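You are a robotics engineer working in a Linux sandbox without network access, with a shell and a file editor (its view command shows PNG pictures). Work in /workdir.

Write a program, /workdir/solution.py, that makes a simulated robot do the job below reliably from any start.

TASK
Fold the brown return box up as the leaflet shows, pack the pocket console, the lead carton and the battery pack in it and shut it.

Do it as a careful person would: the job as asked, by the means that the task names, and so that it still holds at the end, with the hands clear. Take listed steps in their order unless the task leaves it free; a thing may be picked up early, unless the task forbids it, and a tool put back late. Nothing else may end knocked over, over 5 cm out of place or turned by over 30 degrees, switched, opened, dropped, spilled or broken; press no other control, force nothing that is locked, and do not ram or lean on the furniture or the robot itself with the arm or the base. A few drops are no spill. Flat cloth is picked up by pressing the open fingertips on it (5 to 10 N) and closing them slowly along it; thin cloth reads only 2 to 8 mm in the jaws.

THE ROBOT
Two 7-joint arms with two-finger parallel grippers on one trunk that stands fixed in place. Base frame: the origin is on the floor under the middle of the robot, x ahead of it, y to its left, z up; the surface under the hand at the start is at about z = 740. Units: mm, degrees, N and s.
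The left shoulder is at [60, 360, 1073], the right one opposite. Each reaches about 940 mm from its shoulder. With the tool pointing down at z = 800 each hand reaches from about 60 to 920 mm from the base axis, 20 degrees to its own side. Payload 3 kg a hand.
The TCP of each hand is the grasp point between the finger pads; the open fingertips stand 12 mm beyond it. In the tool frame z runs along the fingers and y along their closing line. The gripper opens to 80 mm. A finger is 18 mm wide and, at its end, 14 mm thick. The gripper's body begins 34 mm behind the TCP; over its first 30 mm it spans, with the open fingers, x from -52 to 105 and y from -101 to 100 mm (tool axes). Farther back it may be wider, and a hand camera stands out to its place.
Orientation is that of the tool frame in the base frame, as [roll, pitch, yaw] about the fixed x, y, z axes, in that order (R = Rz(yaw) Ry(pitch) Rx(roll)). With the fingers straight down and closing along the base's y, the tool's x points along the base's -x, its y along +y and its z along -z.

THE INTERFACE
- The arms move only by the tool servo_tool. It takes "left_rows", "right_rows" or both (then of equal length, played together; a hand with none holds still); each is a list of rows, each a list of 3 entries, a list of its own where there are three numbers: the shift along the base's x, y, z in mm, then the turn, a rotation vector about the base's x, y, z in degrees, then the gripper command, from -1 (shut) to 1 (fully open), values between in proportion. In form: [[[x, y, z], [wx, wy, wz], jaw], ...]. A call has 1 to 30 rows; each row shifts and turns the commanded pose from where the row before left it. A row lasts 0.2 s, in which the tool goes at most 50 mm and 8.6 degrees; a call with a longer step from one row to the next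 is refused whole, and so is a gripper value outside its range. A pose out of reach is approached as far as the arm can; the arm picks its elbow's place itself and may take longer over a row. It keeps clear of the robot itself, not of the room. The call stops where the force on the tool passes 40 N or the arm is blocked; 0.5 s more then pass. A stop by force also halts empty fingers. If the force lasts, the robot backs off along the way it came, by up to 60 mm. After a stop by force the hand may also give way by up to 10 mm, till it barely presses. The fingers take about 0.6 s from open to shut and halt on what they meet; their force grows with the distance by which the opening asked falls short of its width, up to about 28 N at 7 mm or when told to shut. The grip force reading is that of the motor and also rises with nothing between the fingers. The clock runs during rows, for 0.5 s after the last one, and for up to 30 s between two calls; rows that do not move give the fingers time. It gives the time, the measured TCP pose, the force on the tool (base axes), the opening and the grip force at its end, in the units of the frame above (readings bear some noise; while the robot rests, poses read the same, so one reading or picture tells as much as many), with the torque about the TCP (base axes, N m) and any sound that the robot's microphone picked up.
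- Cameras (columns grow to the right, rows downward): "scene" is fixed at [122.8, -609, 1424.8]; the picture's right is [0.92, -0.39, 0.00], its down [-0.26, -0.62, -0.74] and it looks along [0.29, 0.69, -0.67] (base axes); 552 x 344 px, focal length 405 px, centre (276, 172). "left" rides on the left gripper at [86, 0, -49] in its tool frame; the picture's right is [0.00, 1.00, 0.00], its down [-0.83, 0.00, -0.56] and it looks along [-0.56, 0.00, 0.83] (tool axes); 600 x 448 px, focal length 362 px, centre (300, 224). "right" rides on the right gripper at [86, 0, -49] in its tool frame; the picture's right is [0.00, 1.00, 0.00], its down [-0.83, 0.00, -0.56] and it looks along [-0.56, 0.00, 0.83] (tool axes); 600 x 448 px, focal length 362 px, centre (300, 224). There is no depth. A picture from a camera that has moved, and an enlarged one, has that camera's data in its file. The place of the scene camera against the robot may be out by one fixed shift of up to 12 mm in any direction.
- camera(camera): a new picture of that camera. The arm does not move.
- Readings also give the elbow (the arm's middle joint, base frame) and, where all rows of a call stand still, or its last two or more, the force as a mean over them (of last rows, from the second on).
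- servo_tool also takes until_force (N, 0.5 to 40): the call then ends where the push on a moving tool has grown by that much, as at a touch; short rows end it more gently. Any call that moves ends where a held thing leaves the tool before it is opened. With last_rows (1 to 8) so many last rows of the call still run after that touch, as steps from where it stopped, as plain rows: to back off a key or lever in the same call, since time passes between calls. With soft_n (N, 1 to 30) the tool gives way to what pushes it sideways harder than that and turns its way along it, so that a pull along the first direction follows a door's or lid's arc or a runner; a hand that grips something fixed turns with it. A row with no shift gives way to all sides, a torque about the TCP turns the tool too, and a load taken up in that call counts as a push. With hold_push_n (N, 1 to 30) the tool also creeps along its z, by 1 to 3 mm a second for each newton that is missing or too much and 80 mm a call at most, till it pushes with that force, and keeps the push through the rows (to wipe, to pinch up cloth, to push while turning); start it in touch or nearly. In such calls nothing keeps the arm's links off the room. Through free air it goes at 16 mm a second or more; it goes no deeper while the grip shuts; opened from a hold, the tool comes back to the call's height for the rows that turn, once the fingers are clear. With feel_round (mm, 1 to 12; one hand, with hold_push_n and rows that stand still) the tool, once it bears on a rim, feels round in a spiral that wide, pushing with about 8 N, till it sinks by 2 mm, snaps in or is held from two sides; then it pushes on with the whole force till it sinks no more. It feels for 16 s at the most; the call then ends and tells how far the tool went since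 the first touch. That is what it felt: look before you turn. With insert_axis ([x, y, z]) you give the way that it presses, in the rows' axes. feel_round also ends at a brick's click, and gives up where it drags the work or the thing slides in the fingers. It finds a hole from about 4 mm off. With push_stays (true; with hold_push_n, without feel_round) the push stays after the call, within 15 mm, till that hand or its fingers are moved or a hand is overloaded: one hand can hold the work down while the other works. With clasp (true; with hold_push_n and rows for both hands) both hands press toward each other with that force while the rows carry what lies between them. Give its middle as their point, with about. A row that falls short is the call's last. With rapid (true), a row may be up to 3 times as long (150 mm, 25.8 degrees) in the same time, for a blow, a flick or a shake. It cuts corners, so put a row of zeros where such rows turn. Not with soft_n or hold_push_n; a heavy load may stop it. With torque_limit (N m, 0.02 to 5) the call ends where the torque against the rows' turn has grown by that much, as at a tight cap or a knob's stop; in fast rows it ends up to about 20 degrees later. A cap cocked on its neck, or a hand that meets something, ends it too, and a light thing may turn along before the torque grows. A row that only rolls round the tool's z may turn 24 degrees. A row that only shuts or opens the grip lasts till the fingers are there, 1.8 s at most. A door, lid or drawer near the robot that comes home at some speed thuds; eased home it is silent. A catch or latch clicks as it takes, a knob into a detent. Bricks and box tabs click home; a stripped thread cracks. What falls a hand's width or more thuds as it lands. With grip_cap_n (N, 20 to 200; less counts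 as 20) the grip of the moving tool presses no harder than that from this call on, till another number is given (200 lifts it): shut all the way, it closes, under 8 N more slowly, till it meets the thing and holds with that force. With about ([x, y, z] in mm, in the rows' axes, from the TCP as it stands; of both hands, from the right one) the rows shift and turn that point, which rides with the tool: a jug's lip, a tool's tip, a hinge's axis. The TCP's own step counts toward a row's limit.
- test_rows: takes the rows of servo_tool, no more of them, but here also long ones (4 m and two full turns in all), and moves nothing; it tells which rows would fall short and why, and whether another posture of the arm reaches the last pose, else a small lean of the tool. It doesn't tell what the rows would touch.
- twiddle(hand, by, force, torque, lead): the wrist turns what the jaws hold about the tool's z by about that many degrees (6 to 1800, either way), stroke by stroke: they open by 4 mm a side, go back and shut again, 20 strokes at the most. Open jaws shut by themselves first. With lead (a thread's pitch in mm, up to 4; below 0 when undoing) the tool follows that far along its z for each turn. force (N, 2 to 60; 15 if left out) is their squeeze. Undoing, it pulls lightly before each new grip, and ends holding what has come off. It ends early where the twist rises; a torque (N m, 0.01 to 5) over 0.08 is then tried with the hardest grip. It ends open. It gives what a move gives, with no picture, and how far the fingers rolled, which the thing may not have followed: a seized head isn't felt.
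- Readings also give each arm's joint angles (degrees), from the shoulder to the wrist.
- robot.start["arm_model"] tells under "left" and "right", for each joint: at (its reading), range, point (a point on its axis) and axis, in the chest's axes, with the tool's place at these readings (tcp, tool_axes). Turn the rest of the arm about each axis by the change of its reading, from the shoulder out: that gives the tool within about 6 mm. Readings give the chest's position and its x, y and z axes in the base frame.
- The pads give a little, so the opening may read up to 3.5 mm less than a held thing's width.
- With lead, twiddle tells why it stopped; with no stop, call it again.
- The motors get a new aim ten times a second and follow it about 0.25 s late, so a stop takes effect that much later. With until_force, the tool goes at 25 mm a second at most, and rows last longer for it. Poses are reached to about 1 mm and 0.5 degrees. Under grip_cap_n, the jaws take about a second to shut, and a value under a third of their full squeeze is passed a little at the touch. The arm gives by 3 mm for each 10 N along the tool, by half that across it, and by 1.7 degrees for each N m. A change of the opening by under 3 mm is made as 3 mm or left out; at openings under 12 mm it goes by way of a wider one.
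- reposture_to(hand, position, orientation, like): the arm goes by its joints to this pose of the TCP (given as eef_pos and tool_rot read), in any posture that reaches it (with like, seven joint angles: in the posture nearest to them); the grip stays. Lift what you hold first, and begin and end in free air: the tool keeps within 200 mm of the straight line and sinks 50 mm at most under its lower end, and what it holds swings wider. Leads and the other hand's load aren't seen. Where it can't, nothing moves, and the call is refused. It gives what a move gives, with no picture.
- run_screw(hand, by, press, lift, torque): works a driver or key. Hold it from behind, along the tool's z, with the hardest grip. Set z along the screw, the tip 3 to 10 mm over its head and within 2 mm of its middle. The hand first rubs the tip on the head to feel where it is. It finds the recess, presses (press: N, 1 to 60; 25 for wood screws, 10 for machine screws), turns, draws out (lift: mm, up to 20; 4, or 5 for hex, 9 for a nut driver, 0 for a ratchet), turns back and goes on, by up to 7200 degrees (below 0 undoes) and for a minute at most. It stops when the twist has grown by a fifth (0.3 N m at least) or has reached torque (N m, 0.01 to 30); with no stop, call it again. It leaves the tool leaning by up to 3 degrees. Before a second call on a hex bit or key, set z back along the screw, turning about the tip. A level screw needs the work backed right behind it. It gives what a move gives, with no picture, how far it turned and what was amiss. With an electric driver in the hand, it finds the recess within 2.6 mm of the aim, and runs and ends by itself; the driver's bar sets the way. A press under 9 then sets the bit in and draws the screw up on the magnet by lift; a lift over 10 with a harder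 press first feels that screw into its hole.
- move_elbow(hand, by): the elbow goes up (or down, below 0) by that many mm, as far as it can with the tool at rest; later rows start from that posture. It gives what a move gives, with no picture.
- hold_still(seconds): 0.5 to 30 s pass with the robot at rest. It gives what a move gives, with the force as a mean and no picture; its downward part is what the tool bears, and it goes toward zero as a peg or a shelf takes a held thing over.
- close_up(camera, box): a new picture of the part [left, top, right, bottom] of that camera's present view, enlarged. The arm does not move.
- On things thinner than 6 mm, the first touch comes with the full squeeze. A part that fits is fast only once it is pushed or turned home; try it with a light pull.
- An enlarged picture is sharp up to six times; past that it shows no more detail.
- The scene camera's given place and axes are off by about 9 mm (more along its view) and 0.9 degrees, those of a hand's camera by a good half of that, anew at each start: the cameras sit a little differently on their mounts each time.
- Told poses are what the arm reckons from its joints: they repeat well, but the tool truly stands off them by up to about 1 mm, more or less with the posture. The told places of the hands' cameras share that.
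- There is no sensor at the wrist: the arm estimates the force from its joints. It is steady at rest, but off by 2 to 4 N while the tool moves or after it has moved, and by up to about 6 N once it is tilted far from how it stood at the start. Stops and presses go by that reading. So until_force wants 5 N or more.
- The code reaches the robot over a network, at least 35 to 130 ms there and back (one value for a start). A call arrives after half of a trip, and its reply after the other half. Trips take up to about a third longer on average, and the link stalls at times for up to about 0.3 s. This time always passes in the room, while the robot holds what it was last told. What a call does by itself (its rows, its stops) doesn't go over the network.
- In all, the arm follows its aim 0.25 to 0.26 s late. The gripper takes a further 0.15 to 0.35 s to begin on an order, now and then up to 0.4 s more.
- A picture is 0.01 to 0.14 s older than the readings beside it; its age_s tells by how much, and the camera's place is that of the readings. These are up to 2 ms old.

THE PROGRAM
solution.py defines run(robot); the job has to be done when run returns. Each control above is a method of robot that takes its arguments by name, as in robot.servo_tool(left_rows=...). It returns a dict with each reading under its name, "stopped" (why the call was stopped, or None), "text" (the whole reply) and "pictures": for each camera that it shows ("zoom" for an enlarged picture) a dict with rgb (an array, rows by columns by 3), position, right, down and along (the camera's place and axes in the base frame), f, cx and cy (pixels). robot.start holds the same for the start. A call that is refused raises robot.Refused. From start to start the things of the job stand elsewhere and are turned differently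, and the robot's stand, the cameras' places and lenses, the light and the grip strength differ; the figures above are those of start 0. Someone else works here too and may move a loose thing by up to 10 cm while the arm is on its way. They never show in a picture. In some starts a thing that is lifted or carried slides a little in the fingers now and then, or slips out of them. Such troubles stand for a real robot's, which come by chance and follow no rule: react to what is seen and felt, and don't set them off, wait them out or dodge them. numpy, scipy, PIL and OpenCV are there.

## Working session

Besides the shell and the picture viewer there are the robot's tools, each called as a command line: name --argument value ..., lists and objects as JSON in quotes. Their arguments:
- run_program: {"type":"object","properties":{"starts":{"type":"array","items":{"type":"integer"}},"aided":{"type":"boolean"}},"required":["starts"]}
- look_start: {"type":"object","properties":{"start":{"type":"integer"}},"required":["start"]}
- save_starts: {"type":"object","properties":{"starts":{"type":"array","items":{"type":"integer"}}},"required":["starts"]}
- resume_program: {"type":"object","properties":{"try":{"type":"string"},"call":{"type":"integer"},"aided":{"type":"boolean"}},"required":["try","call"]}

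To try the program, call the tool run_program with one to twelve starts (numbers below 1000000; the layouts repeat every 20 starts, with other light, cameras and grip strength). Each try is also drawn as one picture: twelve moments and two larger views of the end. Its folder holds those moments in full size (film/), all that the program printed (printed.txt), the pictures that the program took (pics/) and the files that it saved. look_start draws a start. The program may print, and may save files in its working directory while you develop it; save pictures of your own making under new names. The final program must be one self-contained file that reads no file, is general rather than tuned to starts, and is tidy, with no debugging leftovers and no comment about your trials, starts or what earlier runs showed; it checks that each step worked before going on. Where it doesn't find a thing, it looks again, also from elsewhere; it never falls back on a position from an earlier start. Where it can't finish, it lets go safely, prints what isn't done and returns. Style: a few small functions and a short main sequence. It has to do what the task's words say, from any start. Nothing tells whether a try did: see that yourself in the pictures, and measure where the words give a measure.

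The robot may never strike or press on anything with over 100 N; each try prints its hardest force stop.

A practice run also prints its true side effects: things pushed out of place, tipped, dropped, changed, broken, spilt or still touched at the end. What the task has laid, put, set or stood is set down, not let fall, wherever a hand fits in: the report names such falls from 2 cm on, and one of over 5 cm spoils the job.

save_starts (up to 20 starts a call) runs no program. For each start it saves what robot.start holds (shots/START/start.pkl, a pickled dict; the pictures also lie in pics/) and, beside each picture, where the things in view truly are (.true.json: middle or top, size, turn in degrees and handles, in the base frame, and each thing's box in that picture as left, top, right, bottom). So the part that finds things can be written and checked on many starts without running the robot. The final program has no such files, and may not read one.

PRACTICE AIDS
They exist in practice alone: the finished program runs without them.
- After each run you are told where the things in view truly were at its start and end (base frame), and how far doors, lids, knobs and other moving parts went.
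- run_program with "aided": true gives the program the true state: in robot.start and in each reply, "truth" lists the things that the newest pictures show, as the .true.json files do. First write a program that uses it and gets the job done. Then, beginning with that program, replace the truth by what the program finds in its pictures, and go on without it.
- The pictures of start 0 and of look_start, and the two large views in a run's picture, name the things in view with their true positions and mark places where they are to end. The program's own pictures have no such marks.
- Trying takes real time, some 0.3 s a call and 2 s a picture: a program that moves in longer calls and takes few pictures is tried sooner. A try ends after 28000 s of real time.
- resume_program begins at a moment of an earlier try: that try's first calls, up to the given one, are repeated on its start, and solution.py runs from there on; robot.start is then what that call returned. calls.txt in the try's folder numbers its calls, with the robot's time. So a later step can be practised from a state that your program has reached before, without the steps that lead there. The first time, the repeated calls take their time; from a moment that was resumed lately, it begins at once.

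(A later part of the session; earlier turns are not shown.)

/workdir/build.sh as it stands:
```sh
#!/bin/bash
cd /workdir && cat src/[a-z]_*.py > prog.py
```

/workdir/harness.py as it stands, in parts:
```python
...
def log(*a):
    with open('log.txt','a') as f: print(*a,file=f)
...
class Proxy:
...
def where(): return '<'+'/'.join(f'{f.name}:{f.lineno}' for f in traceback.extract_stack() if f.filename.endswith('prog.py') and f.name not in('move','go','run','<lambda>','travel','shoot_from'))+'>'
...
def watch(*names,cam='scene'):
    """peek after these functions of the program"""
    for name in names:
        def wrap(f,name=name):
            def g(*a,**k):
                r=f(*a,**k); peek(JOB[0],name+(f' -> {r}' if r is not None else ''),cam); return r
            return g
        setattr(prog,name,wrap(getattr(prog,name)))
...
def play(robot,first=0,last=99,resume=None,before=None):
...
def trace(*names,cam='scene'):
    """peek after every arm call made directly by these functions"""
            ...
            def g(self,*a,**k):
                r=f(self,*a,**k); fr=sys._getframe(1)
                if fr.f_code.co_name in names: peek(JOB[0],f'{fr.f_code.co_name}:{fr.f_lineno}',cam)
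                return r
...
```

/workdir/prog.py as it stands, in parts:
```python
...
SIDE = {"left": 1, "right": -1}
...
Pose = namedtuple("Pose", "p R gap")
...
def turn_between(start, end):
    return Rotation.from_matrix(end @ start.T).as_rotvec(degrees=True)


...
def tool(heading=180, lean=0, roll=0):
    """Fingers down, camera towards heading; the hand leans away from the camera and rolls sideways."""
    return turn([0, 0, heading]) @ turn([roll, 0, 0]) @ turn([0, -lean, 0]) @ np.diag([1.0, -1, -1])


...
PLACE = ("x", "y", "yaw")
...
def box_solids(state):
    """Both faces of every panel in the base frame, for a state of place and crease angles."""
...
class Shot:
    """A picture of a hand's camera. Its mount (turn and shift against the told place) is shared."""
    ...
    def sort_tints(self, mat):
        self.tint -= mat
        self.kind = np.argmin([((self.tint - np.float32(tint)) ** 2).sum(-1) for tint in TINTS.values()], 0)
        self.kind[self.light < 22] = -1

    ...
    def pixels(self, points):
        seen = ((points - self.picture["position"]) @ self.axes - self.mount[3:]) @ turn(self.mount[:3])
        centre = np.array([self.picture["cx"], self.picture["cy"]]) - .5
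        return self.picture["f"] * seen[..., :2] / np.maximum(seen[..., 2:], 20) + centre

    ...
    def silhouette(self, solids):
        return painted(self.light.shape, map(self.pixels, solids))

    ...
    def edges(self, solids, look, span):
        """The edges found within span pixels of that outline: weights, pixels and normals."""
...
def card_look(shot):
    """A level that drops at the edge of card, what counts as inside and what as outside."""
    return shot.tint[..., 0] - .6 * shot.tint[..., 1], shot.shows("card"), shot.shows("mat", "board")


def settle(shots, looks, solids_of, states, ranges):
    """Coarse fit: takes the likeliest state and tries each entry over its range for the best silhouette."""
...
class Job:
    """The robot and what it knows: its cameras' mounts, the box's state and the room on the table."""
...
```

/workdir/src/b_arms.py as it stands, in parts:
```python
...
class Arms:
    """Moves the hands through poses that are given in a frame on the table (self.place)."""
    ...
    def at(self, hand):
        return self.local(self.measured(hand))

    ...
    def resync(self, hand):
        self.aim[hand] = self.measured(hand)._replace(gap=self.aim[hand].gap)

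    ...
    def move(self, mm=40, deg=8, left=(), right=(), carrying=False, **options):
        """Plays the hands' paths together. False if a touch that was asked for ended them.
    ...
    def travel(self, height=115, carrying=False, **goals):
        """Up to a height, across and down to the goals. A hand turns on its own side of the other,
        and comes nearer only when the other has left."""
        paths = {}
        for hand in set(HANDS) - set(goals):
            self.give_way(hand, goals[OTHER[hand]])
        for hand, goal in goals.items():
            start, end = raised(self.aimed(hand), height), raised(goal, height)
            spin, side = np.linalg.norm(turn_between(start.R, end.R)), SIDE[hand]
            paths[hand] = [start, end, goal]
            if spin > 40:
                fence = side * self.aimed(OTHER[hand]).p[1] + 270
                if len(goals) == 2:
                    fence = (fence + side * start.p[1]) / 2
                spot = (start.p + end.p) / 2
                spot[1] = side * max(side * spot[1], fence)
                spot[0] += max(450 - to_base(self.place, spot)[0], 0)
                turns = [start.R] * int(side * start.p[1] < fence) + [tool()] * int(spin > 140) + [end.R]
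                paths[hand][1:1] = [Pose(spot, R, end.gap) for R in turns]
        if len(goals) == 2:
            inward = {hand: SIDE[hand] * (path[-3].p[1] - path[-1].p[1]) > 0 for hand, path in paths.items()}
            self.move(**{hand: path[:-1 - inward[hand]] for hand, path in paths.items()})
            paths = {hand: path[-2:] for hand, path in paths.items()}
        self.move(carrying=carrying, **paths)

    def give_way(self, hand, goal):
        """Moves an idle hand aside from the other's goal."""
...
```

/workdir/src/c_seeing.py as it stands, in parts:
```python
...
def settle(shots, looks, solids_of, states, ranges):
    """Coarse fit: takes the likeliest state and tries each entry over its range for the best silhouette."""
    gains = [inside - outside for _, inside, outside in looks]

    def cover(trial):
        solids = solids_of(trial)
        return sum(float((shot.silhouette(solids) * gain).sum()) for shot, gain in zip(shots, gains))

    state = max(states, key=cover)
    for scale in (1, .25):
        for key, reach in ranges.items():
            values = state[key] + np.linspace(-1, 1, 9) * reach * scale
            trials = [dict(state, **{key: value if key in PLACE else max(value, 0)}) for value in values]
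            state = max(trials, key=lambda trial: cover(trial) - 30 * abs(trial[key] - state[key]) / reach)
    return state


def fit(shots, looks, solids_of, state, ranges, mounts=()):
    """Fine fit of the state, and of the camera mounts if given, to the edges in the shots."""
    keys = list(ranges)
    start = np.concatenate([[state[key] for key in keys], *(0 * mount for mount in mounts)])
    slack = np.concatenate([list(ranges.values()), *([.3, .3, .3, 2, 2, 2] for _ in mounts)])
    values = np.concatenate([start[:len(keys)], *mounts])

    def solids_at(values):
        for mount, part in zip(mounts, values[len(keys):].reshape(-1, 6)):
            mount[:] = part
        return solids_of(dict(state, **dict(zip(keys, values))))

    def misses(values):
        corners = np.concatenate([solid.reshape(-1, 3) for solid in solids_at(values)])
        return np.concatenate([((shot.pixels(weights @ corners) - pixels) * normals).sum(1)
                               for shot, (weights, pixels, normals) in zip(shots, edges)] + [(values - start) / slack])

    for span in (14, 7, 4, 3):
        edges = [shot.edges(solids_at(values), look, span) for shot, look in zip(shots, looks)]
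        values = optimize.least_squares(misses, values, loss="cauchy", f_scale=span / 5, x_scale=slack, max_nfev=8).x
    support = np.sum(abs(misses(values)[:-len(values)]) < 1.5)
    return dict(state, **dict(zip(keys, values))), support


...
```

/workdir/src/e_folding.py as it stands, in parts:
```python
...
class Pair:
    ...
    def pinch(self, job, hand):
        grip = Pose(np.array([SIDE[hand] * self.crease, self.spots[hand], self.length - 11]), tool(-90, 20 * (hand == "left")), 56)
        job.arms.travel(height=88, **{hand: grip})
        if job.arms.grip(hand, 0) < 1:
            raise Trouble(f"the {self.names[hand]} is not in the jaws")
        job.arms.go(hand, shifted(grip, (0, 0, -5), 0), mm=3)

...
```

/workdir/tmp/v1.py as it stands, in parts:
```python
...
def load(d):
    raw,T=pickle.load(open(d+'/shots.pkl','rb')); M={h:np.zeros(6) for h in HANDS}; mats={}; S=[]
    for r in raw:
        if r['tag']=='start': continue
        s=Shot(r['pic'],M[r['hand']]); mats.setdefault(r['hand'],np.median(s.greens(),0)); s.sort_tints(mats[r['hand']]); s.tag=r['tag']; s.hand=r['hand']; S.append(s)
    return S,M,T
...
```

resume_program --try "072_start36" --call 232 --aided true

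```text
start 36: the program ran to its end; ended at 814 s after 166 calls; force stops 0; side effects: parcel right dust is still touched; picture: runs/075_start36/film.png
truly, at the start (base frame, mm): brown return box middle [474.0, 181.0, 741.0], turned 23.0 degrees; pocket console middle [527.0, -152.0, 757.0], turned -179.0 degrees; brown return box inside top [474.0, 182.0, 743.0], turned 23.0 degrees; lead carton middle [525.0, -242.0, 758.0], turned 174.0 degrees; battery pack middle [522.0, -327.0, 756.0], turned -176.0 degrees; order board middle [525.0, -232.0, 744.0], turned 178.0 degrees; brown return box right side middle [586.0, 229.0, 741.0], turned to 0.0 degrees (shut 90.0, open 0.0); brown return box front wall middle [515.0, 87.0, 741.0], turned to -0.0 degrees (shut 90.0, open 0.0); brown return box back wall middle [434.0, 274.0, 741.0], turned to -0.0 degrees (shut 90.0, open 0.0); brown return box wall top middle [527.0, 60.0, 741.0], turned to -0.0 degrees (shut 90.0, open 0.0); brown return box right back ear middle [546.0, 323.0, 741.0], turned to 0.0 degrees (shut 90.0, open 0.0); brown return box right front ear middle [627.0, 135.0, 741.0], turned to -0.0 degrees (shut 90.0, open 0.0); brown return box inner wall middle [538.0, 34.0, 741.0], turned to -0.0 degrees (shut 90.0, open 0.0); yellow cloth middle [749.0, -314.0, 766.0], its own corners [[750.0, -332.0, 741.0], [741.0, -208.0, 741.0], [727.0, -393.0, 755.0], [770.0, -427.0, 741.0]], 20% lying open; red power lead middle [576.0, -524.0, 743.0]; brown return box left back ear middle [322.0, 225.0, 741.0], turned to 0.0 degrees (shut 90.0, open 0.0)
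truly, at the end (base frame, mm): brown return box middle [471.0, 122.0, 742.0], turned 5.0 degrees; pocket console middle [527.0, -152.0, 757.0], turned -179.0 degrees; brown return box inside top [470.0, 123.0, 743.0], turned 5.0 degrees; lead carton middle [525.0, -242.0, 758.0], turned 174.0 degrees; battery pack middle [522.0, -327.0, 756.0], turned -176.0 degrees; brown return box right lid wing middle [546.0, 331.0, 761.0], turned to 89.7 degrees (shut 90.0, open 0.0); brown return box left lid wing middle [362.0, 316.0, 761.0], turned to 89.3 degrees (shut 90.0, open 0.0); brown return box lid middle [455.0, 320.0, 741.0], turned to -0.0 degrees (shut 90.0, open 0.0); brown return box lid flap middle [448.0, 404.0, 758.0], turned to 52.9 degrees (shut 90.0, open 0.0); brown return box left back ear middle [396.0, 193.0, 768.0], turned to 82.1 degrees (shut 90.0, open 0.0); brown return box right back ear middle [533.0, 203.0, 768.0], turned to 83.2 degrees (shut 90.0, open 0.0); brown return box back wall middle [462.0, 224.0, 742.0], turned to -0.0 degrees (shut 90.0, open 0.0); brown return box left side middle [374.0, 114.0, 767.0], turned to 88.7 degrees (shut 90.0, open 0.0); brown return box right side middle [567.0, 129.0, 767.0], turned to 88.9 degrees (shut 90.0, open 0.0); brown return box left front ear middle [409.0, 43.0, 768.0], turned to 89.6 degrees (shut 90.0, open 0.0); brown return box wall top middle [477.0, 48.0, 793.0], turned to 80.4 degrees (shut 90.0, open 0.0)
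truly, parts that move: brown return box right side turns from 90 (shut) to 0 (open) degrees: 0 at the start, 0 to 88.9 on the way, 88.9 at the end; brown return box front wall turns from 90 (shut) to 0 (open) degrees: -0 at the start, -0 to 89.5 on the way, 89.5 at the end; brown return box back wall turns from 90 (shut) to 0 (open) degrees: -0 at the start, -0 to -0 on the way, -0 at the end; brown return box wall top turns from 90 (shut) to 0 (open) degrees: -0 at the start, -0 to 80.5 on the way, 80.4 at the end; brown return box right back ear turns from 90 (shut) to 0 (open) degrees: 0 at the start, 0 to 83.3 on the way, 83.2 at the end; brown return box right front ear turns from 90 (shut) to 0 (open) degrees: -0 at the start, -0 to 89.6 on the way, 89.6 at the end; brown return box inner wall turns from 90 (shut) to 0 (open) degrees: -0 at the start, -0 to 98.7 on the way, 98.7 at the end; brown return box left back ear turns from 90 (shut) to 0 (open) degrees: 0 at the start, 0 to 82.1 on the way, 82.1 at the end
```

```bash
cd /workdir; ./l 200 60
```

```text
/workdir/runs/075_start36
== 7 crease the wings from call 233
#251 pry_up l:(53,228,17) F(2,-1,19) o30 r:(-159,191,57) F(2,-1,1) o0 ns=89 fs=89 nfe=90 nbe=82 fbe=83 inner=99 nw=29 flap=53 (3,-0)
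#255 t516  look [458. 121.   3.] err[0.4 0.7 0.5] F24 nfe=90(84) ffe=90(84) nbe=82(87) front=90 top=80(88) inner=99(92)
  #271 CLOSE hands 4 table 32 <fold_wings:881/stand_up:719/pry_up:666>
  #272 CLOSE hands 4 table 64 <fold_wings:881/stand_up:719/pry_up:667>
#273 pry_up l:(104,220,60) F(1,1,2) o80 r:(-41,177,18) F(-2,-3,20) o60  (-0,0)
#278 t564  look [459. 121.   4.] err[ 1.  -0.1  0.6] F20 nfe=90(84) ffe=90(84) nbe=82(87) top=80(88) inner=99(92)
  #296 CLOSE hands 4 table 32 <fold_wings:881/stand_up:719/pry_up:666>
  #297 CLOSE hands 4 table 64 <fold_wings:881/stand_up:719/pry_up:667>
#298 pry_up l:(105,220,61) F(-0,1,2) o80 r:(-40,177,18) F(-4,-4,25) o60  (0,1)
#303 t614  look [460. 122.   4.] err[ 0.6  0.6 -0.1] F27 nfe=90(84) ffe=90(84) nbe=82(87) top=80(88) inner=99(92)
  #320 CLOSE hands 4 table 32 <fold_wings:881/stand_up:719/pry_up:666>
  #321 CLOSE hands 4 table 64 <fold_wings:881/stand_up:719/pry_up:667>
#322 pry_up l:(106,219,61) F(-0,-0,3) o80 r:(-41,177,18) F(-4,-2,20) o60 fw=20 (-0,1)
#327 t664  look [461. 122.   4.] err[0.5 0.3 0.3] F21 nfe=90(84) ffe=90(84) nbe=82(87) top=80(88) inner=99(92)
#342 overbend l:(138,220,118) F(1,1,2) o0 r:(-40,176,18) F(-3,-4,23) o60 fw=89 (-1,-0)
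#347 t715  look [461. 122.   4.] err[0.8 0.1 0.2] F24 nfe=90(84) ffe=90(84) nbe=82(87) top=80(88) inner=99(92)
#359 overbend l:(96,221,35) F(3,0,12) o3 r:(-136,190,113) F(-0,0,-1) o0 nw=89 (4,-0)
#365 t754  look [464. 122.   5.] err[1.  0.3 0.5] F15 nfe=90(84) ffe=90(84) nbe=82(87) top=80(88) inner=99(92) nw=89(833)
#380 t780  look [467. 122.   5.] err[ 0.7  0.  -0.3] F17 nfe=90(84) ffe=90(84) nbe=82(87) top=80(88) inner=99(92) nw=89(809)
  #385 <fold_wings:881/stand_up:724/pinch:693>
    J [20.1, 27.2, -19.7, 133.7, 61.1, 33.4, 41.2] [67.4, 47.5, -2.6, 83.6, 2.8, 49.2, -30.8]
PRINT Looking again: the right hand fell short
#392 t804  look [469. 122.   5.] err[0.6 0.3 0.6] F15 nfe=90(84) ffe=90(84) nbe=82(87) top=80(88) inner=99(92) nw=89(809)
  #397 <fold_wings:881/stand_up:724/pinch:693>
    J [23.6, 28.2, -23.3, 133.0, 63.0, 35.0, 40.3] [68.0, 46.2, -4.2, 85.3, 4.3, 47.9, -31.7]
PRINT Looking again: the right hand fell short
#398 gave up l:(94,221,34) F(-1,-2,14) o3 r:(-88,174,95) F(-1,-1,1) o56  (2,-0)
```

```bash
cd /workdir; cat tmp/v1.py | head -40; ls runs/075_start36/pics | tail -32 | tr '\n' ' '; ls runs/075_start36
```

```text
import sys,pickle,glob,time; sys.path.insert(0,'/workdir')
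from prog import *
np.set_printoptions(precision=2,suppress=True,linewidth=200)
def load(d):
    raw,T=pickle.load(open(d+'/shots.pkl','rb')); M={h:np.zeros(6) for h in HANDS}; mats={}; S=[]
    for r in raw:
        if r['tag']=='start': continue
        s=Shot(r['pic'],M[r['hand']]); mats.setdefault(r['hand'],np.median(s.greens(),0)); s.sort_tints(mats[r['hand']]); s.tag=r['tag']; s.hand=r['hand']; S.append(s)
    return S,M,T
if __name__=='__main__':
  ims=[]
  for d in sorted(glob.glob('runs/05[12]_*')):
    t=time.time(); S,M,T=load(d); sv=[s for s in S if s.tag=='survey']
    card=np.max([s.from_above(s.shows('card')) for s in sv],0); mat=np.max([s.from_above(s.shows('mat')) for s in sv],0); brd=np.max([s.from_above(s.shows('board')) for s in sv],0)
    gain=card-2*np.maximum(mat,brd)
    st,sc=best_match(gain,box_solids,{},range(-90,91,4)); t1=time.time()
    R=dict(x=12,y=12,yaw=4); L=[card_look(s) for s in sv]
    st1,n=fit(sv,L,box_solids,st,R); t2=time.time()
    b=T['brown return box']; tr=np.array([*b['centre'][:2],b['yaw']])
    print(d,tr,'match',place_of(st)-tr,round(sc,2),'fit',place_of(st1)-tr,n,'t',round(t1-t,1),round(t2-t1,1))
    cal=[s for s in S if s.tag=='calib']
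    if cal:
        st2,n=fit(S,[card_look(s) for s in S],box_solids,st1,R,list(M.values())); print('   cal',place_of(st2)-tr,n,M,round(time.time()-t2,1))
        for s in S:
            q,n=fit([s],[card_look(s)],box_solids,st2,R); print('      ',s.hand,s.tag,place_of(q)-tr,n)
    im=(np.dstack([brd,mat,card])*255).astype('u1'); ims.append(im)
  cv2.imwrite('tmp/m.png',cv2.resize(np.hstack(ims),None,fx=.68,fy=.68,interpolation=cv2.INTER_AREA))
351_left.json 351_left.png 352_right.json 352_right.png 372_scene.json 372_scene.png 376_left.json 376_left.png 377_right.json 377_right.png 393_scene.json 393_scene.png 397_left.json 397_left.png 398_right.json 398_right.png 411_scene.json 411_scene.png 416_left.json 416_left.png 417_right.json 417_right.png 431_left.json 431_left.png 432_right.json 432_right.png 444_left.json 444_left.png 445_right.json 445_right.png 451_scene.json 451_scene.png calls.txt
film
film.png
job7.pkl
log.txt
pics
printed.txt
solution.py
```

```bash
cd /workdir; cat > tmp/ov.py <<'E'
"""ov.py run job_k pics... : loads saved pictures as shots"""
import sys,pickle,json; sys.path.insert(0,'/workdir')
from prog import *
from PIL import Image
np.set_printoptions(precision=1,suppress=True,linewidth=200)
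def jobof(run,k):
    saved=pickle.load(open(f'/workdir/runs/{run}/job{k}.pkl','rb')); j=Job.__new__(Job); j.__dict__.update(saved); return j
def shot(j,run,name):
    d=json.load(open(f'/workdir/runs/{run}/pics/{name}.json')); hand=name.split('_')[1]
    pic={k:np.array(v) if isinstance(v,list) else v for k,v in d.items()}; pic['rgb']=np.array(Image.open(f'/workdir/runs/{run}/pics/{name}.png').convert('RGB'))
    s=Shot(pic,j.mounts[hand]); s.sort_tints(j.mats[hand]); return s
def draw(s,solids,look=None):
    im=s.picture['rgb'].copy()
    for so in solids:
        cv2.polylines(im,[np.round(s.pixels(so[1])*8).astype('i4')],True,(255,0,0),1,cv2.LINE_AA,3)
    if look is not None:
        for p in s.edges(solids,look,4)[1]: cv2.circle(im,tuple(np.round(p).astype(int)),1,(0,255,255),-1)
    return im
def save(ims,cols=2,f=1):
    while len(ims)%cols: ims.append(ims[0]*0)
    im=np.vstack([np.hstack(ims[i:i+cols]) for i in range(0,len(ims),cols)])
    Image.fromarray(cv2.resize(im,None,fx=f,fy=f,interpolation=cv2.INTER_AREA)).save('/workdir/tmp/m.png')
E
cat runs/075_start36/pics/416_left.json; cat > tmp/t.py <<'E'
import sys; sys.path.insert(0,'/workdir/tmp')
from ov import *
run='075_start36'; j=jobof(run,7); S=[shot(j,run,n) for n in ('416_left','417_right')]
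j.box.update({'x':464,'y':122,'yaw':4.5,'far wing':89,'near wing':89})
save([draw(s,box_solids(j.box),card_look(s)) for s in S])
E
python3 tmp/t.py
```

```text
{"position": [386.2, 287.3, 1107.0], "right": [-0.0726, 0.9973, -0.0038], "down": [0.9817, 0.0722, 0.1765], "along": [0.1763, 0.0092, -0.9843], "f": 361.6, "cx": 300.0, "cy": 224.0, "age_s": 0.028}
```

View /workdir/tmp/m.png

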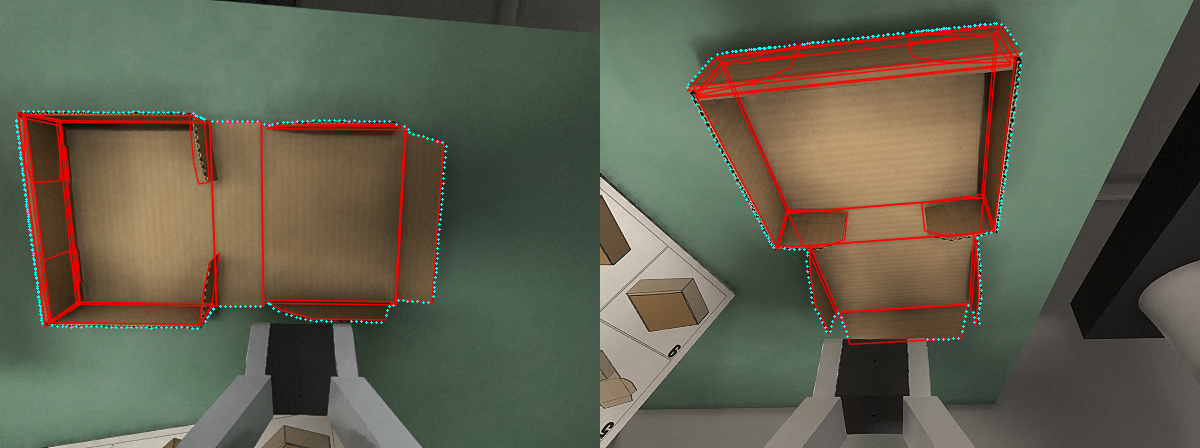

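```bash
cd /workdir; cat > tmp/t.py <<'E'
import sys; sys.path.insert(0,'/workdir/tmp')
from ov import *
run='075_start36'; j=jobof(run,7); S=[shot(j,run,n) for n in ('416_left','417_right')]
j.box.update({'x':461,'y':122,'yaw':4,'far wing':89,'near wing':29})
L=[card_look(s) for s in S]
st=settle(S,L,box_solids,[j.box],{'x':14,'y':14,'yaw':5,'far wing':100,'near wing':100}); print({k:round(st[k],1) for k in ('x','y','yaw','far wing','near wing')})
for base in (st,dict(st,x=463,y=121.7,yaw=4.3)):
  print([(a,[int((s.silhouette(box_solids({**base,'near wing':a}))*(l[1]-l[2])).sum())%10000 for s,l in zip(S,L)]) for a in (60,70,80,85,90,95,100,110,130)])
st,n=fit(S,L,box_solids,st,{'x':14,'y':14,'yaw':5,'far wing':20,'near wing':20}); print({k:round(st[k],1) for k in ('x','y','yaw','far wing','near wing')},n)
E
python3 tmp/t.py
```

```text
{'x': np.float64(463.6), 'y': np.float64(122.9), 'yaw': np.float64(4.3), 'far wing': np.float64(89.0), 'near wing': np.float64(91.5)}
[(60, [8323, 2340]), (70, [9153, 2656]), (80, [118, 3044]), (85, [608, 3265]), (90, [980, 3343]), (95, [532, 3110]), (100, [532, 2921]), (110, [532, 2908]), (130, [532, 2942])]
[(60, [8003, 1670]), (70, [8846, 1991]), (80, [9810, 2378]), (85, [305, 2613]), (90, [783, 2795]), (95, [402, 2563]), (100, [402, 2376]), (110, [402, 2340]), (130, [402, 2383])]
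{'x': np.float64(464.1), 'y': np.float64(122.3), 'yaw': np.float64(4.5), 'far wing': np.float64(90.0), 'near wing': np.float64(89.0)} 514
```

```bash
cd /workdir; python3 - <<'E'
p='src/c_seeing.py'; s=open(p).read()
s=s.replace("""            values = state[key] + np.linspace(-1, 1, 9) * reach * scale
            trials = [dict(state, **{key: value if key in PLACE else max(value, 0)}) for value in values]
""","""            values = state[key] + np.linspace(-1, 1, 9 if key in PLACE else 21) * reach * scale
            trials = [dict(state, **{key: value}) for value in (values if key in PLACE else np.unique(values.clip(0, 115)))]
""")
s=s.replace("""        values = optimize.least_squares(misses, values, loss="cauchy", f_scale=span / 5, x_scale=slack, max_nfev=8).x
""","""        values = optimize.least_squares(misses, values, loss="cauchy", f_scale=span / 5, x_scale=slack, max_nfev=8,
                                        bounds=(start - limit, start + limit)).x
""")
s=s.replace("""    values = np.concatenate([start[:len(keys)], *mounts])
""","""    values = np.concatenate([start[:len(keys)], *mounts])
    limit = slack * np.where(np.arange(len(slack)) < len(keys), 1, 20)
""")
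open(p,'w').write(s)
p='src/e_folding.py'; s=open(p).read()
s=s.replace("""        grip = Pose(np.array([SIDE[hand] * self.crease, self.spots[hand], self.length - 11]), tool(-90, 20 * (hand == "left")), 56)
""","""        spot = (SIDE[hand] * self.crease, self.spots[hand] + 10 * SIDE[hand], self.length - 11)
        grip = Pose(np.array(spot), tool(-90, 20 * (hand == "left")), 56)
""")
open(p,'w').write(s)
E
./build.sh; python3 tmp/t.py | cut -c1-200 | sed -n '1p;4p'
cat > solution.py <<'E'
import sys; sys.path.insert(0,'/workdir')
from harness import *
def run(robot):
    watch('overbend');trace('catch_edge','pry_up','fold_back_wall')
    play(robot,7,9,'072_start36')
E
```

```text
{'x': np.float64(463.6), 'y': np.float64(122.9), 'yaw': np.float64(4.3), 'far wing': np.float64(91.5), 'near wing': np.float64(89.0)}
{'x': np.float64(464.1), 'y': np.float64(122.3), 'yaw': np.float64(4.5), 'far wing': np.float64(90.0), 'near wing': np.float64(88.9)} 515
```

resume_program --try "072_start36" --call 232 --aided true

```text
start 36: the program ran to its end; ended at 919 s after 278 calls; force stops 0; side effects: none; picture: runs/076_start36/film.png
truly, at the start (base frame, mm): brown return box middle [474.0, 181.0, 741.0], turned 23.0 degrees; pocket console middle [527.0, -152.0, 757.0], turned -179.0 degrees; brown return box inside top [474.0, 182.0, 743.0], turned 23.0 degrees; lead carton middle [525.0, -242.0, 758.0], turned 174.0 degrees; battery pack middle [522.0, -327.0, 756.0], turned -176.0 degrees; order board middle [525.0, -232.0, 744.0], turned 178.0 degrees; brown return box right side middle [586.0, 229.0, 741.0], turned to 0.0 degrees (shut 90.0, open 0.0); brown return box front wall middle [515.0, 87.0, 741.0], turned to -0.0 degrees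 (shut 90.0, open 0.0); brown return box back wall middle [434.0, 274.0, 741.0], turned to -0.0 degrees (shut 90.0, open 0.0); brown return box wall top middle [527.0, 60.0, 741.0], turned to -0.0 degrees (shut 90.0, open 0.0); brown return box right back ear middle [546.0, 323.0, 741.0], turned to 0.0 degrees (shut 90.0, open 0.0); brown return box right front ear middle [627.0, 135.0, 741.0], turned to -0.0 degrees (shut 90.0, open 0.0); brown return box inner wall middle [538.0, 34.0, 741.0], turned to -0.0 degrees (shut 90.0, open 0.0); yellow cloth middle [749.0, -314.0, 766.0], its own corners [[750.0, -332.0, 741.0], [741.0, -208.0, 741.0], [727.0, -393.0, 755.0], [770.0, -427.0, 741.0]], 20% lying open; red power lead middle [576.0, -524.0, 743.0]; brown return box left back ear middle [322.0, 225.0, 741.0], turned to 0.0 degrees (shut 90.0, open 0.0)
truly, at the end (base frame, mm): brown return box middle [464.0, 122.0, 742.0], turned 5.0 degrees; pocket console middle [527.0, -152.0, 757.0], turned -179.0 degrees; brown return box inside top [464.0, 124.0, 743.0], turned 5.0 degrees; lead carton middle [525.0, -242.0, 758.0], turned 174.0 degrees; battery pack middle [522.0, -327.0, 756.0], turned -176.0 degrees; brown return box wall top middle [470.0, 49.0, 793.0], turned to 80.4 degrees (shut 90.0, open 0.0); brown return box inner wall middle [469.0, 53.0, 769.0], turned to 98.7 degrees (shut 90.0, open 0.0); brown return box front wall middle [470.0, 46.0, 767.0], turned to 89.5 degrees (shut 90.0, open 0.0); brown return box left front ear middle [402.0, 44.0, 768.0], turned to 89.6 degrees (shut 90.0, open 0.0); brown return box right front ear middle [537.0, 54.0, 768.0], turned to 89.6 degrees (shut 90.0, open 0.0); brown return box left side middle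 [367.0, 115.0, 767.0], turned to 88.7 degrees (shut 90.0, open 0.0); brown return box right side middle [560.0, 130.0, 767.0], turned to 88.9 degrees (shut 90.0, open 0.0); brown return box left back ear middle [389.0, 194.0, 768.0], turned to 82.1 degrees (shut 90.0, open 0.0); brown return box right back ear middle [526.0, 204.0, 768.0], turned to 83.2 degrees (shut 90.0, open 0.0); brown return box right lid wing middle [539.0, 331.0, 761.0], turned to 92.5 degrees (shut 90.0, open 0.0); brown return box lid middle [448.0, 321.0, 741.0], turned to 0.0 degrees (shut 90.0, open 0.0)
truly, parts that move: brown return box right side turns from 90 (shut) to 0 (open) degrees: 0 at the start, 0 to 88.9 on the way, 88.9 at the end; brown return box front wall turns from 90 (shut) to 0 (open) degrees: -0 at the start, -0 to 89.5 on the way, 89.5 at the end; brown return box back wall turns from 90 (shut) to 0 (open) degrees: -0 at the start, -0 to -0 on the way, -0 at the end; brown return box wall top turns from 90 (shut) to 0 (open) degrees: -0 at the start, -0 to 80.5 on the way, 80.4 at the end; brown return box right back ear turns from 90 (shut) to 0 (open) degrees: 0 at the start, 0 to 83.3 on the way, 83.2 at the end; brown return box right front ear turns from 90 (shut) to 0 (open) degrees: -0 at the start, -0 to 89.6 on the way, 89.6 at the end; brown return box inner wall turns from 90 (shut) to 0 (open) degrees: -0 at the start, -0 to 98.7 on the way, 98.7 at the end; brown return box left back ear turns from 90 (shut) to 0 (open) degrees: 0 at the start, 0 to 82.1 on the way, 82.1 at the end
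```

```bash
cd /workdir; ./l 170 90 | grep -v CLOSE
```

```text
/workdir/runs/076_start36
== 7 crease the wings from call 233
#239 catch_edge:651 l:(50,228,17) F(-6,-1,22) o30 r:(-159,192,29) F(2,0,-0) o0 ns=89 fs=89 nfe=90 nbe=82 fbe=83 inner=99 flap=53 (-0,-0)
#243 catch_edge:653 l:(50,228,17) F(-5,-2,23) o30 r:(-155,191,14) F(-1,0,1) o0  (-0,-0)
#245 catch_edge:656 l:(51,228,17) F(-4,-2,22) o30 r:(-147,192,14) F(-3,-1,3) o0  (-0,-0)
#247 catch_edge:656 l:(51,228,17) F(-2,-2,20) o30 r:(-146,192,14) F(-4,-0,2) o0  (1,-0)
#249 catch_edge:656 l:(52,228,17) F(-0,-2,19) o30 r:(-145,192,14) F(-6,-0,2) o0  (2,-0)
#251 catch_edge:656 l:(53,228,17) F(1,-2,18) o30 r:(-144,192,14) F(-9,-1,3) o0  (3,1)
#253 pry_up:665 l:(53,228,17) F(3,-1,18) o30 r:(-138,192,34) F(-8,0,1) o0 nw=28 (4,1)
#255 pry_up:666 l:(53,228,17) F(3,-2,18) o30 r:(-159,191,41) F(-2,-0,1) o0 nw=8 (5,-0)
#259 pry_up:668 l:(53,228,17) F(3,-2,18) o30 r:(-122,191,48) F(-7,-1,2) o0 nw=62 (5,-0)
#261 pry_up:669 l:(53,228,17) F(3,-2,17) o30 r:(-159,191,57) F(-2,1,1) o0 nw=28 (5,-0)
#265 t516  look [460. 121.   4.] err[0.8 0.7 0.6] F24 nfe=90(84) ffe=90(84) nbe=82(87) front=90 top=80(88) inner=99(92)
#274 catch_edge:651 l:(105,220,32) F(2,-0,3) o80 r:(-41,177,18) F(-4,-6,26) o60  (-1,0)
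#278 catch_edge:653 l:(100,221,18) F(1,1,4) o80 r:(-41,177,18) F(-3,-5,24) o60  (-1,0)
#280 catch_edge:656 l:(95,221,18) F(13,0,2) o80 r:(-41,177,18) F(-4,-5,25) o60  (0,0)
#282 pry_up:665 l:(83,220,43) F(1,2,2) o80 r:(-41,177,18) F(-3,-4,24) o60  (0,0)
#284 pry_up:666 l:(105,221,44) F(-1,1,2) o80 r:(-41,177,18) F(-3,-4,25) o60  (0,0)
#288 pry_up:668 l:(64,220,51) F(2,0,2) o80 r:(-41,177,18) F(-3,-4,25) o60  (0,0)
#290 pry_up:669 l:(105,220,60) F(-1,1,2) o80 r:(-41,177,18) F(-3,-4,24) o60  (0,0)
#295 t566  look [461. 121.   4.] err[ 0.8 -0.1 -0.1] F27 nfe=90(84) nbe=82(87) top=80(88) inner=99(92)
#304 catch_edge:651 l:(105,220,34) F(2,0,3) o80 r:(-41,176,18) F(-4,-5,25) o60  (-1,0)
#308 catch_edge:653 l:(101,220,17) F(-1,1,3) o80 r:(-41,176,18) F(-3,-4,25) o60  (-1,0)
#310 catch_edge:656 l:(96,220,19) F(8,-0,2) o80 r:(-41,176,18) F(-4,-5,25) o60 fw=2 (-1,0)
#312 pry_up:665 l:(84,221,44) F(1,1,1) o80 r:(-41,176,18) F(-3,-5,25) o60 fw=0 (0,0)
#314 pry_up:666 l:(105,220,45) F(-1,-0,2) o80 r:(-41,176,18) F(-4,-4,26) o60  (0,0)
#318 pry_up:668 l:(65,220,52) F(1,1,1) o80 r:(-41,176,18) F(-3,-4,25) o60  (0,0)
#320 pry_up:669 l:(105,220,60) F(-1,0,1) o80 r:(-41,176,18) F(-3,-4,25) o60  (0,0)
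#325 t616  look [462. 121.   4.] err[ 0.5 -0.1 -0. ] F26 nfe=90(84) ffe=90(84) nbe=82(87) top=80(88) inner=99(92)
#333 catch_edge:651 l:(105,219,34) F(0,0,3) o80 r:(-41,176,18) F(-3,-4,20) o60  (-0,0)
#337 catch_edge:653 l:(101,220,18) F(2,2,3) o80 r:(-41,176,18) F(-3,-3,20) o60  (-0,0)
#339 catch_edge:656 l:(95,220,19) F(10,2,2) o80 r:(-41,176,18) F(-3,-4,19) o60  (-0,0)
#341 pry_up:665 l:(84,220,44) F(1,-0,1) o80 r:(-41,176,18) F(-3,-3,19) o60  (-0,0)
#343 pry_up:666 l:(105,220,45) F(-1,2,2) o80 r:(-41,176,18) F(-3,-3,19) o60  (-0,0)
#347 pry_up:668 l:(65,220,52) F(2,-1,2) o80 r:(-41,176,18) F(-2,-4,19) o60  (-0,0)
#349 pry_up:669 l:(105,220,61) F(-1,-2,2) o80 r:(-41,176,18) F(-2,-3,19) o60  (-0,0)
#354 t665  look [462. 121.   4.] err[ 0.9 -0.1  0.1] F20 nfe=90(84) ffe=90(84) nbe=82(87) top=80(88) inner=99(92)
#363 catch_edge:651 l:(105,219,35) F(1,-1,2) o80 r:(-41,175,18) F(-3,-4,24) o60  (0,0)
#367 catch_edge:653 l:(101,220,19) F(2,-1,1) o80 r:(-41,175,18) F(-2,-3,24) o60  (0,0)
#369 catch_edge:656 l:(95,220,19) F(8,-1,1) o80 r:(-41,176,18) F(-2,-3,23) o60 fw=2 (0,1)
#371 catch_edge:656 l:(95,221,19) F(13,-1,2) o80 r:(-41,176,18) F(-5,-5,26) o60  (0,1)
#373 pry_up:665 l:(82,220,44) F(1,0,1) o80 r:(-41,176,18) F(-4,-4,26) o60 fw=0 (0,1)
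#375 pry_up:666 l:(105,220,46) F(-0,1,3) o80 r:(-41,176,18) F(-4,-4,26) o60  (0,1)
#379 pry_up:668 l:(65,219,53) F(2,-0,2) o80 r:(-41,176,18) F(-4,-4,26) o60  (0,1)
#381 pry_up:669 l:(105,220,62) F(-1,1,2) o80 r:(-41,176,18) F(-5,-4,26) o60  (0,1)
#386 t715  look [463. 122.   4.] err[0.7 0.6 0.4] F28 nfe=90(84) ffe=90(84) nbe=82(87) top=80(88) inner=99(92)
#394 catch_edge:651 l:(106,219,35) F(0,-0,3) o80 r:(-41,176,18) F(-2,-5,23) o60  (-1,0)
#398 catch_edge:653 l:(101,221,19) F(-1,-0,1) o80 r:(-41,176,18) F(-2,-5,23) o60  (-1,0)
#400 catch_edge:656 l:(93,220,20) F(1,-1,3) o80 r:(-41,176,18) F(-2,-4,23) o60  (-1,0)
#402 catch_edge:656 l:(91,221,20) F(2,-2,3) o80 r:(-41,176,18) F(-2,-5,23) o60  (-1,0)
#404 catch_edge:656 l:(89,221,20) F(4,-1,3) o80 r:(-41,176,18) F(-2,-5,23) o60  (-1,0)
#406 catch_edge:656 l:(87,221,20) F(3,-0,2) o80 r:(-41,176,18) F(-2,-5,23) o60  (-1,0)
#408 catch_edge:656 l:(85,220,20) F(4,-1,2) o80 r:(-41,176,18) F(-2,-4,23) o60  (-1,0)
#410 pry_up:665 l:(78,221,40) F(1,-1,0) o80 r:(-41,176,18) F(-2,-4,22) o60  (-1,0)
#412 pry_up:666 l:(105,221,47) F(-1,-1,2) o80 r:(-41,176,18) F(-2,-5,23) o60  (-1,0)
#416 pry_up:668 l:(65,221,54) F(3,-1,2) o80 r:(-41,176,18) F(-2,-5,23) o60  (-1,0)
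#418 pry_up:669 l:(105,221,62) F(1,-0,3) o80 r:(-41,176,18) F(-2,-5,23) o60  (-1,0)
#423 t767  look [463. 121.   4.] err[1.1 0.4 0.4] F24 nfe=90(84) ffe=90(84) nbe=82(87) top=80(88) inner=99(92)
#431 catch_edge:651 l:(106,221,36) F(1,-2,3) o80 r:(-40,176,18) F(-3,-4,21) o60  (-1,1)
#435 catch_edge:653 l:(103,221,20) F(2,-2,3) o80 r:(-40,176,18) F(-2,-4,21) o60  (-0,1)
#437 catch_edge:656 l:(95,221,19) F(8,-1,2) o80 r:(-40,176,18) F(-2,-4,21) o60  (-0,1)
#439 catch_edge:656 l:(92,221,20) F(3,-0,3) o80 r:(-40,176,18) F(-2,-4,21) o60  (-0,1)
#441 catch_edge:656 l:(90,221,20) F(4,1,3) o80 r:(-40,176,18) F(-2,-4,21) o60  (-0,1)
#443 catch_edge:656 l:(88,221,20) F(5,1,3) o80 r:(-40,176,18) F(-2,-4,20) o60  (-0,1)
#445 catch_edge:656 l:(85,221,20) F(5,0,3) o80 r:(-40,176,18) F(-2,-3,20) o60  (-0,1)
#447 pry_up:665 l:(79,221,41) F(1,-0,1) o80 r:(-40,176,18) F(-2,-4,20) o60  (-0,1)
#449 pry_up:666 l:(106,221,47) F(-1,-1,2) o80 r:(-40,176,18) F(-2,-3,20) o60  (-0,1)
#453 pry_up:668 l:(66,221,54) F(3,-0,2) o80 r:(-40,176,18) F(-2,-3,20) o60  (-0,1)
#455 pry_up:669 l:(106,221,63) F(1,0,1) o80 r:(-40,176,18) F(-2,-3,20) o60  (-0,1)
#461 t821  look [463. 121.   4.] err[ 1.1 -0.   0.4] F22 nfe=90(84) ffe=90(84) nbe=82(87) top=80(88) inner=99(92)
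#470 catch_edge:651 l:(104,220,32) F(-0,1,1) o80 r:(-40,176,18) F(-3,-7,25) o60  (-0,1)
#474 catch_edge:653 l:(100,220,17) F(4,2,4) o80 r:(-40,176,18) F(-3,-7,26) o60  (-0,1)
#476 catch_edge:656 l:(96,221,17) F(15,2,2) o80 r:(-41,176,18) F(-4,-7,26) o60  (-0,1)
#478 pry_up:665 l:(82,220,42) F(1,1,1) o80 r:(-41,177,18) F(-5,-8,26) o60 fw=14 (0,2)
#480 pry_up:666 l:(103,220,44) F(0,0,1) o80 r:(-41,177,18) F(-5,-7,26) o60  (0,2)
#484 pry_up:668 l:(65,221,51) F(5,3,3) o80 r:(-41,177,18) F(-5,-7,25) o60 fw=74 (0,2)
#486 pry_up:669 l:(103,220,60) F(-2,-0,1) o80 r:(-41,177,18) F(-5,-7,26) o60 fw=35 (0,2)
```

```bash
cd /workdir; python3 - <<'E'
p='src/b_arms.py'; s=open(p).read()
s=s.replace("""        self.move(carrying=carrying, **paths)

""","""        self.move(carrying=carrying, **{hand: path + path[-1:] for hand, path in paths.items()})
        self.trim(carrying, **goals)

    def trim(self, carrying=False, **goals):
        \"\"\"Touches shift the robot's commanded pose a little; in free air this takes the error out.\"\"\"
        for hand in goals:
            self.resync(hand)
        off = {hand: [goal] for hand, goal in goals.items() if np.linalg.norm(goal.p - self.at(hand).p) > 1}
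        self.move(carrying=carrying, **off)

""")
open(p,'w').write(s)
p='harness.py'; s=open(p).read()
s+='''
_trim=Arms.trim
def trim(self,carrying=False,**goals):
    if TRIM[0]: log(f'  #{self.robot.n} trim',*[f'{h[0]}{self.at(h).p-g.p} {np.linalg.norm(turn_between(g.R,self.at(h).R)):.1f}' for h,g in goals.items()])
    _trim(self,carrying,**goals)
Arms.trim=trim; TRIM=[0]
'''
open(p,'w').write(s)
E
./build.sh
cat > solution.py <<'E'
import sys; sys.path.insert(0,'/workdir')
from harness import *
def run(robot):
    watch('overbend','pry_up');trace('fold_back_wall'); TRIM[0]=1
    play(robot,7,9,'072_start36')
E
```

```text
(no output)
```

resume_program --try "072_start36" --call 232 --aided true

```text
start 36: the program ran to its end; ended at 689 s after 104 calls; force stops 2, the hardest at 53 N; side effects: none; picture: runs/077_start36/film.png
truly, at the start (base frame, mm): brown return box middle [474.0, 181.0, 741.0], turned 23.0 degrees; pocket console middle [527.0, -152.0, 757.0], turned -179.0 degrees; brown return box inside top [474.0, 182.0, 743.0], turned 23.0 degrees; lead carton middle [525.0, -242.0, 758.0], turned 174.0 degrees; battery pack middle [522.0, -327.0, 756.0], turned -176.0 degrees; order board middle [525.0, -232.0, 744.0], turned 178.0 degrees; brown return box right side middle [586.0, 229.0, 741.0], turned to 0.0 degrees (shut 90.0, open 0.0); brown return box front wall middle [515.0, 87.0, 741.0], turned to -0.0 degrees (shut 90.0, open 0.0); brown return box back wall middle [434.0, 274.0, 741.0], turned to -0.0 degrees (shut 90.0, open 0.0); brown return box wall top middle [527.0, 60.0, 741.0], turned to -0.0 degrees (shut 90.0, open 0.0); brown return box right back ear middle [546.0, 323.0, 741.0], turned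 to 0.0 degrees (shut 90.0, open 0.0); brown return box right front ear middle [627.0, 135.0, 741.0], turned to -0.0 degrees (shut 90.0, open 0.0); brown return box inner wall middle [538.0, 34.0, 741.0], turned to -0.0 degrees (shut 90.0, open 0.0); yellow cloth middle [749.0, -314.0, 766.0], its own corners [[750.0, -332.0, 741.0], [741.0, -208.0, 741.0], [727.0, -393.0, 755.0], [770.0, -427.0, 741.0]], 20% lying open; red power lead middle [576.0, -524.0, 743.0]; brown return box left back ear middle [322.0, 225.0, 741.0], turned to 0.0 degrees (shut 90.0, open 0.0)
truly, at the end (base frame, mm): brown return box middle [481.0, -7.0, 741.0], turned 8.0 degrees; pocket console middle [527.0, -152.0, 757.0], turned -179.0 degrees; brown return box inside top [480.0, -5.0, 743.0], turned 8.0 degrees; lead carton middle [525.0, -242.0, 758.0], turned 174.0 degrees; battery pack middle [522.0, -327.0, 756.0], turned -176.0 degrees; brown return box left lid wing middle [367.0, 151.0, 827.0], turned to 91.7 degrees (shut 90.0, open 0.0); brown return box left back ear middle [402.0, 60.0, 768.0], turned to 84.1 degrees (shut 90.0, open 0.0); brown return box lid flap middle [448.0, 233.0, 869.0], turned to 47.2 degrees (shut 90.0, open 0.0); brown return box lid middle [457.0, 171.0, 809.0], turned to -0.0 degrees (shut 90.0, open 0.0); brown return box back wall middle [467.0, 91.0, 756.0], turned to 33.3 degrees (shut 90.0, open 0.0); brown return box left side middle [385.0, -20.0, 767.0], turned to 88.8 degrees (shut 90.0, open 0.0); brown return box right back ear middle [538.0, 78.0, 768.0], turned to 84.0 degrees (shut 90.0, open 0.0); brown return box right lid wing middle [549.0, 175.0, 827.0], turned to 90.2 degrees (shut 90.0, open 0.0); brown return box wall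 top middle [491.0, -79.0, 793.0], turned to 81.6 degrees (shut 90.0, open 0.0); brown return box left front ear middle [423.0, -88.0, 768.0], turned to 89.6 degrees (shut 90.0, open 0.0); brown return box inner wall middle [490.0, -76.0, 768.0], turned to 97.5 degrees (shut 90.0, open 0.0)
truly, parts that move: brown return box right side turns from 90 (shut) to 0 (open) degrees: 0 at the start, 0 to 88.9 on the way, 88.9 at the end; brown return box front wall turns from 90 (shut) to 0 (open) degrees: -0 at the start, -0 to 89.6 on the way, 89.5 at the end; brown return box back wall turns from 90 (shut) to 0 (open) degrees: -0 at the start, -0 to 88.1 on the way, 33.3 at the end; brown return box wall top turns from 90 (shut) to 0 (open) degrees: -0 at the start, -0 to 81.6 on the way, 81.6 at the end; brown return box right back ear turns from 90 (shut) to 0 (open) degrees: 0 at the start, 0 to 84 on the way, 84 at the end; brown return box right front ear turns from 90 (shut) to 0 (open) degrees: -0 at the start, -0 to 89.6 on the way, 89.6 at the end; brown return box inner wall turns from 90 (shut) to 0 (open) degrees: -0 at the start, -0 to 98.6 on the way, 97.5 at the end; brown return box left back ear turns from 90 (shut) to 0 (open) degrees: 0 at the start, 0 to 89.4 on the way, 84.1 at the end
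```

```bash
cd /workdir; ./l 170 70 | grep -v CLOSE
```

```text
/workdir/runs/077_start36
== 7 crease the wings from call 233
  #235 trim l[0.1 0.1 0.4] 0.2
  #237 trim r[-1.2 -1.8  0.9] 0.2
#251 pry_up l:(54,228,17) F(4,-1,15) o30 r:(-158,193,55) F(0,-1,1) o0 ns=89 fs=89 nfe=90 nbe=82 fbe=83 inner=99 nw=30 flap=53 (5,-0)
  #253 trim l[-0.3 -0.4 -0.4] 0.2 r[ 0.2 -1.1  0.6] 0.2
#256 t517  look [460. 121.   4.] err[ 0.9  0.5 -0.4] F20 nfe=90(84) ffe=90(84) nbe=82(87) front=90 top=80(88) inner=99(92)
  #259 trim r[ 0.6 -0.4  0.4] 0.2
  #263 trim l[-0.1  0.6  0.3] 0.2
#274 pry_up l:(104,220,59) F(1,0,1) o80 r:(-41,181,18) F(-5,-3,24) o60 fw=32 (-1,3)
  #277 trim l[0.6 0.1 0.6] 0.2 r[-0.7  0.3 -0.8] 0.4
#280 t565  look [460. 122.   4.] err[0.6 0.1 0.2] F26 nfe=90(84) ffe=90(84) nbe=82(87) top=80(88) inner=99(92)
  #283 trim r[-0.  -0.2  0. ] 0.5
  #287 trim l[ 0.7 -0.8  0.1] 0.2
#295 overbend l:(136,220,114) F(-0,0,0) o0 r:(-39,180,18) F(-3,-2,23) o60 fw=94 (-1,1)
  #298 trim l[ 0.6  0.1 -1.3] 0.4 r[ 0.2  0.  -0.5] 0.2
#301 t616  look [460. 123.   4.] err[0.8 0.8 0.1] F23 nfe=90(84) ffe=90(84) nbe=82(87) top=80(88) inner=99(92)
  #302 trim l[ 0.  -0.   0.4] 0.0
  #305 trim r[-0.2 -0.5  0.2] 0.3
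#312 overbend l:(94,233,33) F(3,-1,13) o3 r:(-136,194,113) F(0,-1,0) o0 nw=92 fw=90 (3,-1)
  #316 trim l[-0.2 -0.6 -0.4] 0.2 r[-0.5  0.3 -0.6] 0.1
#318 t655  look [461. 122.   5.] err[1.1 0.7 0.6] F15 nfe=90(84) ffe=90(84) nbe=82(87) top=80(88) inner=99(92)
== 8 fold the back wall from call 318
  #321 trim r[-0.3  0.1  0.1] 0.2
  #325 trim l[-0.3  0.2 -0.4] 0.4
#326 fold_back_wall:911 l:(-20,301,55) F(1,1,1) o28 r:(-55,-52,68) F(-4,-2,26) o80  (-0,0)
#328 fold_back_wall:912 l:(-20,282,30) F(1,0,1) o28 r:(-55,-52,68) F(-3,-2,26) o80  (-0,0)
#330 fold_back_wall:913 l:(-20,282,30) F(0,-0,1) o3 r:(-55,-52,68) F(-3,-2,26) o80 flap=67 (-0,0)
  #332 <fold_back_wall:915>
    J [36.0, -5.9, -4.0, 141.4, -19.1, 58.4, 48.8] [67.1, 27.1, -15.2, 128.6, 145.6, 24.6, 26.9]
PRINT Looking again: the left hand fell short
  #335 stopped in row 8 (left hand): the force on the tool passed its limit at 53 N (the readings are  <fold_back_wall:907/recovering:937/let_go:947> [0.9, -0.9, -0.1] [0
  #336 stopped in row 3 (left hand): the force on the tool passed its limit at 46 N (the readings are  <fold_back_wall:922/look:477> [2.9, 0.3, 0.3] [1.5, 2.6, 1.6]
#336 t689  look [461. 122.   5.] err[-19.9 128.7  -3.4] F27 nfe=90(84) nbe=84(87) top=82(88) inner=98(92) back=33(0) flap=47(53)
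FAILED a move was stopped: stopped in row 3 (left hand): the force on the tool passed its limit at 46 N (the readings are from after the stop) (hand on the other arm); th
```

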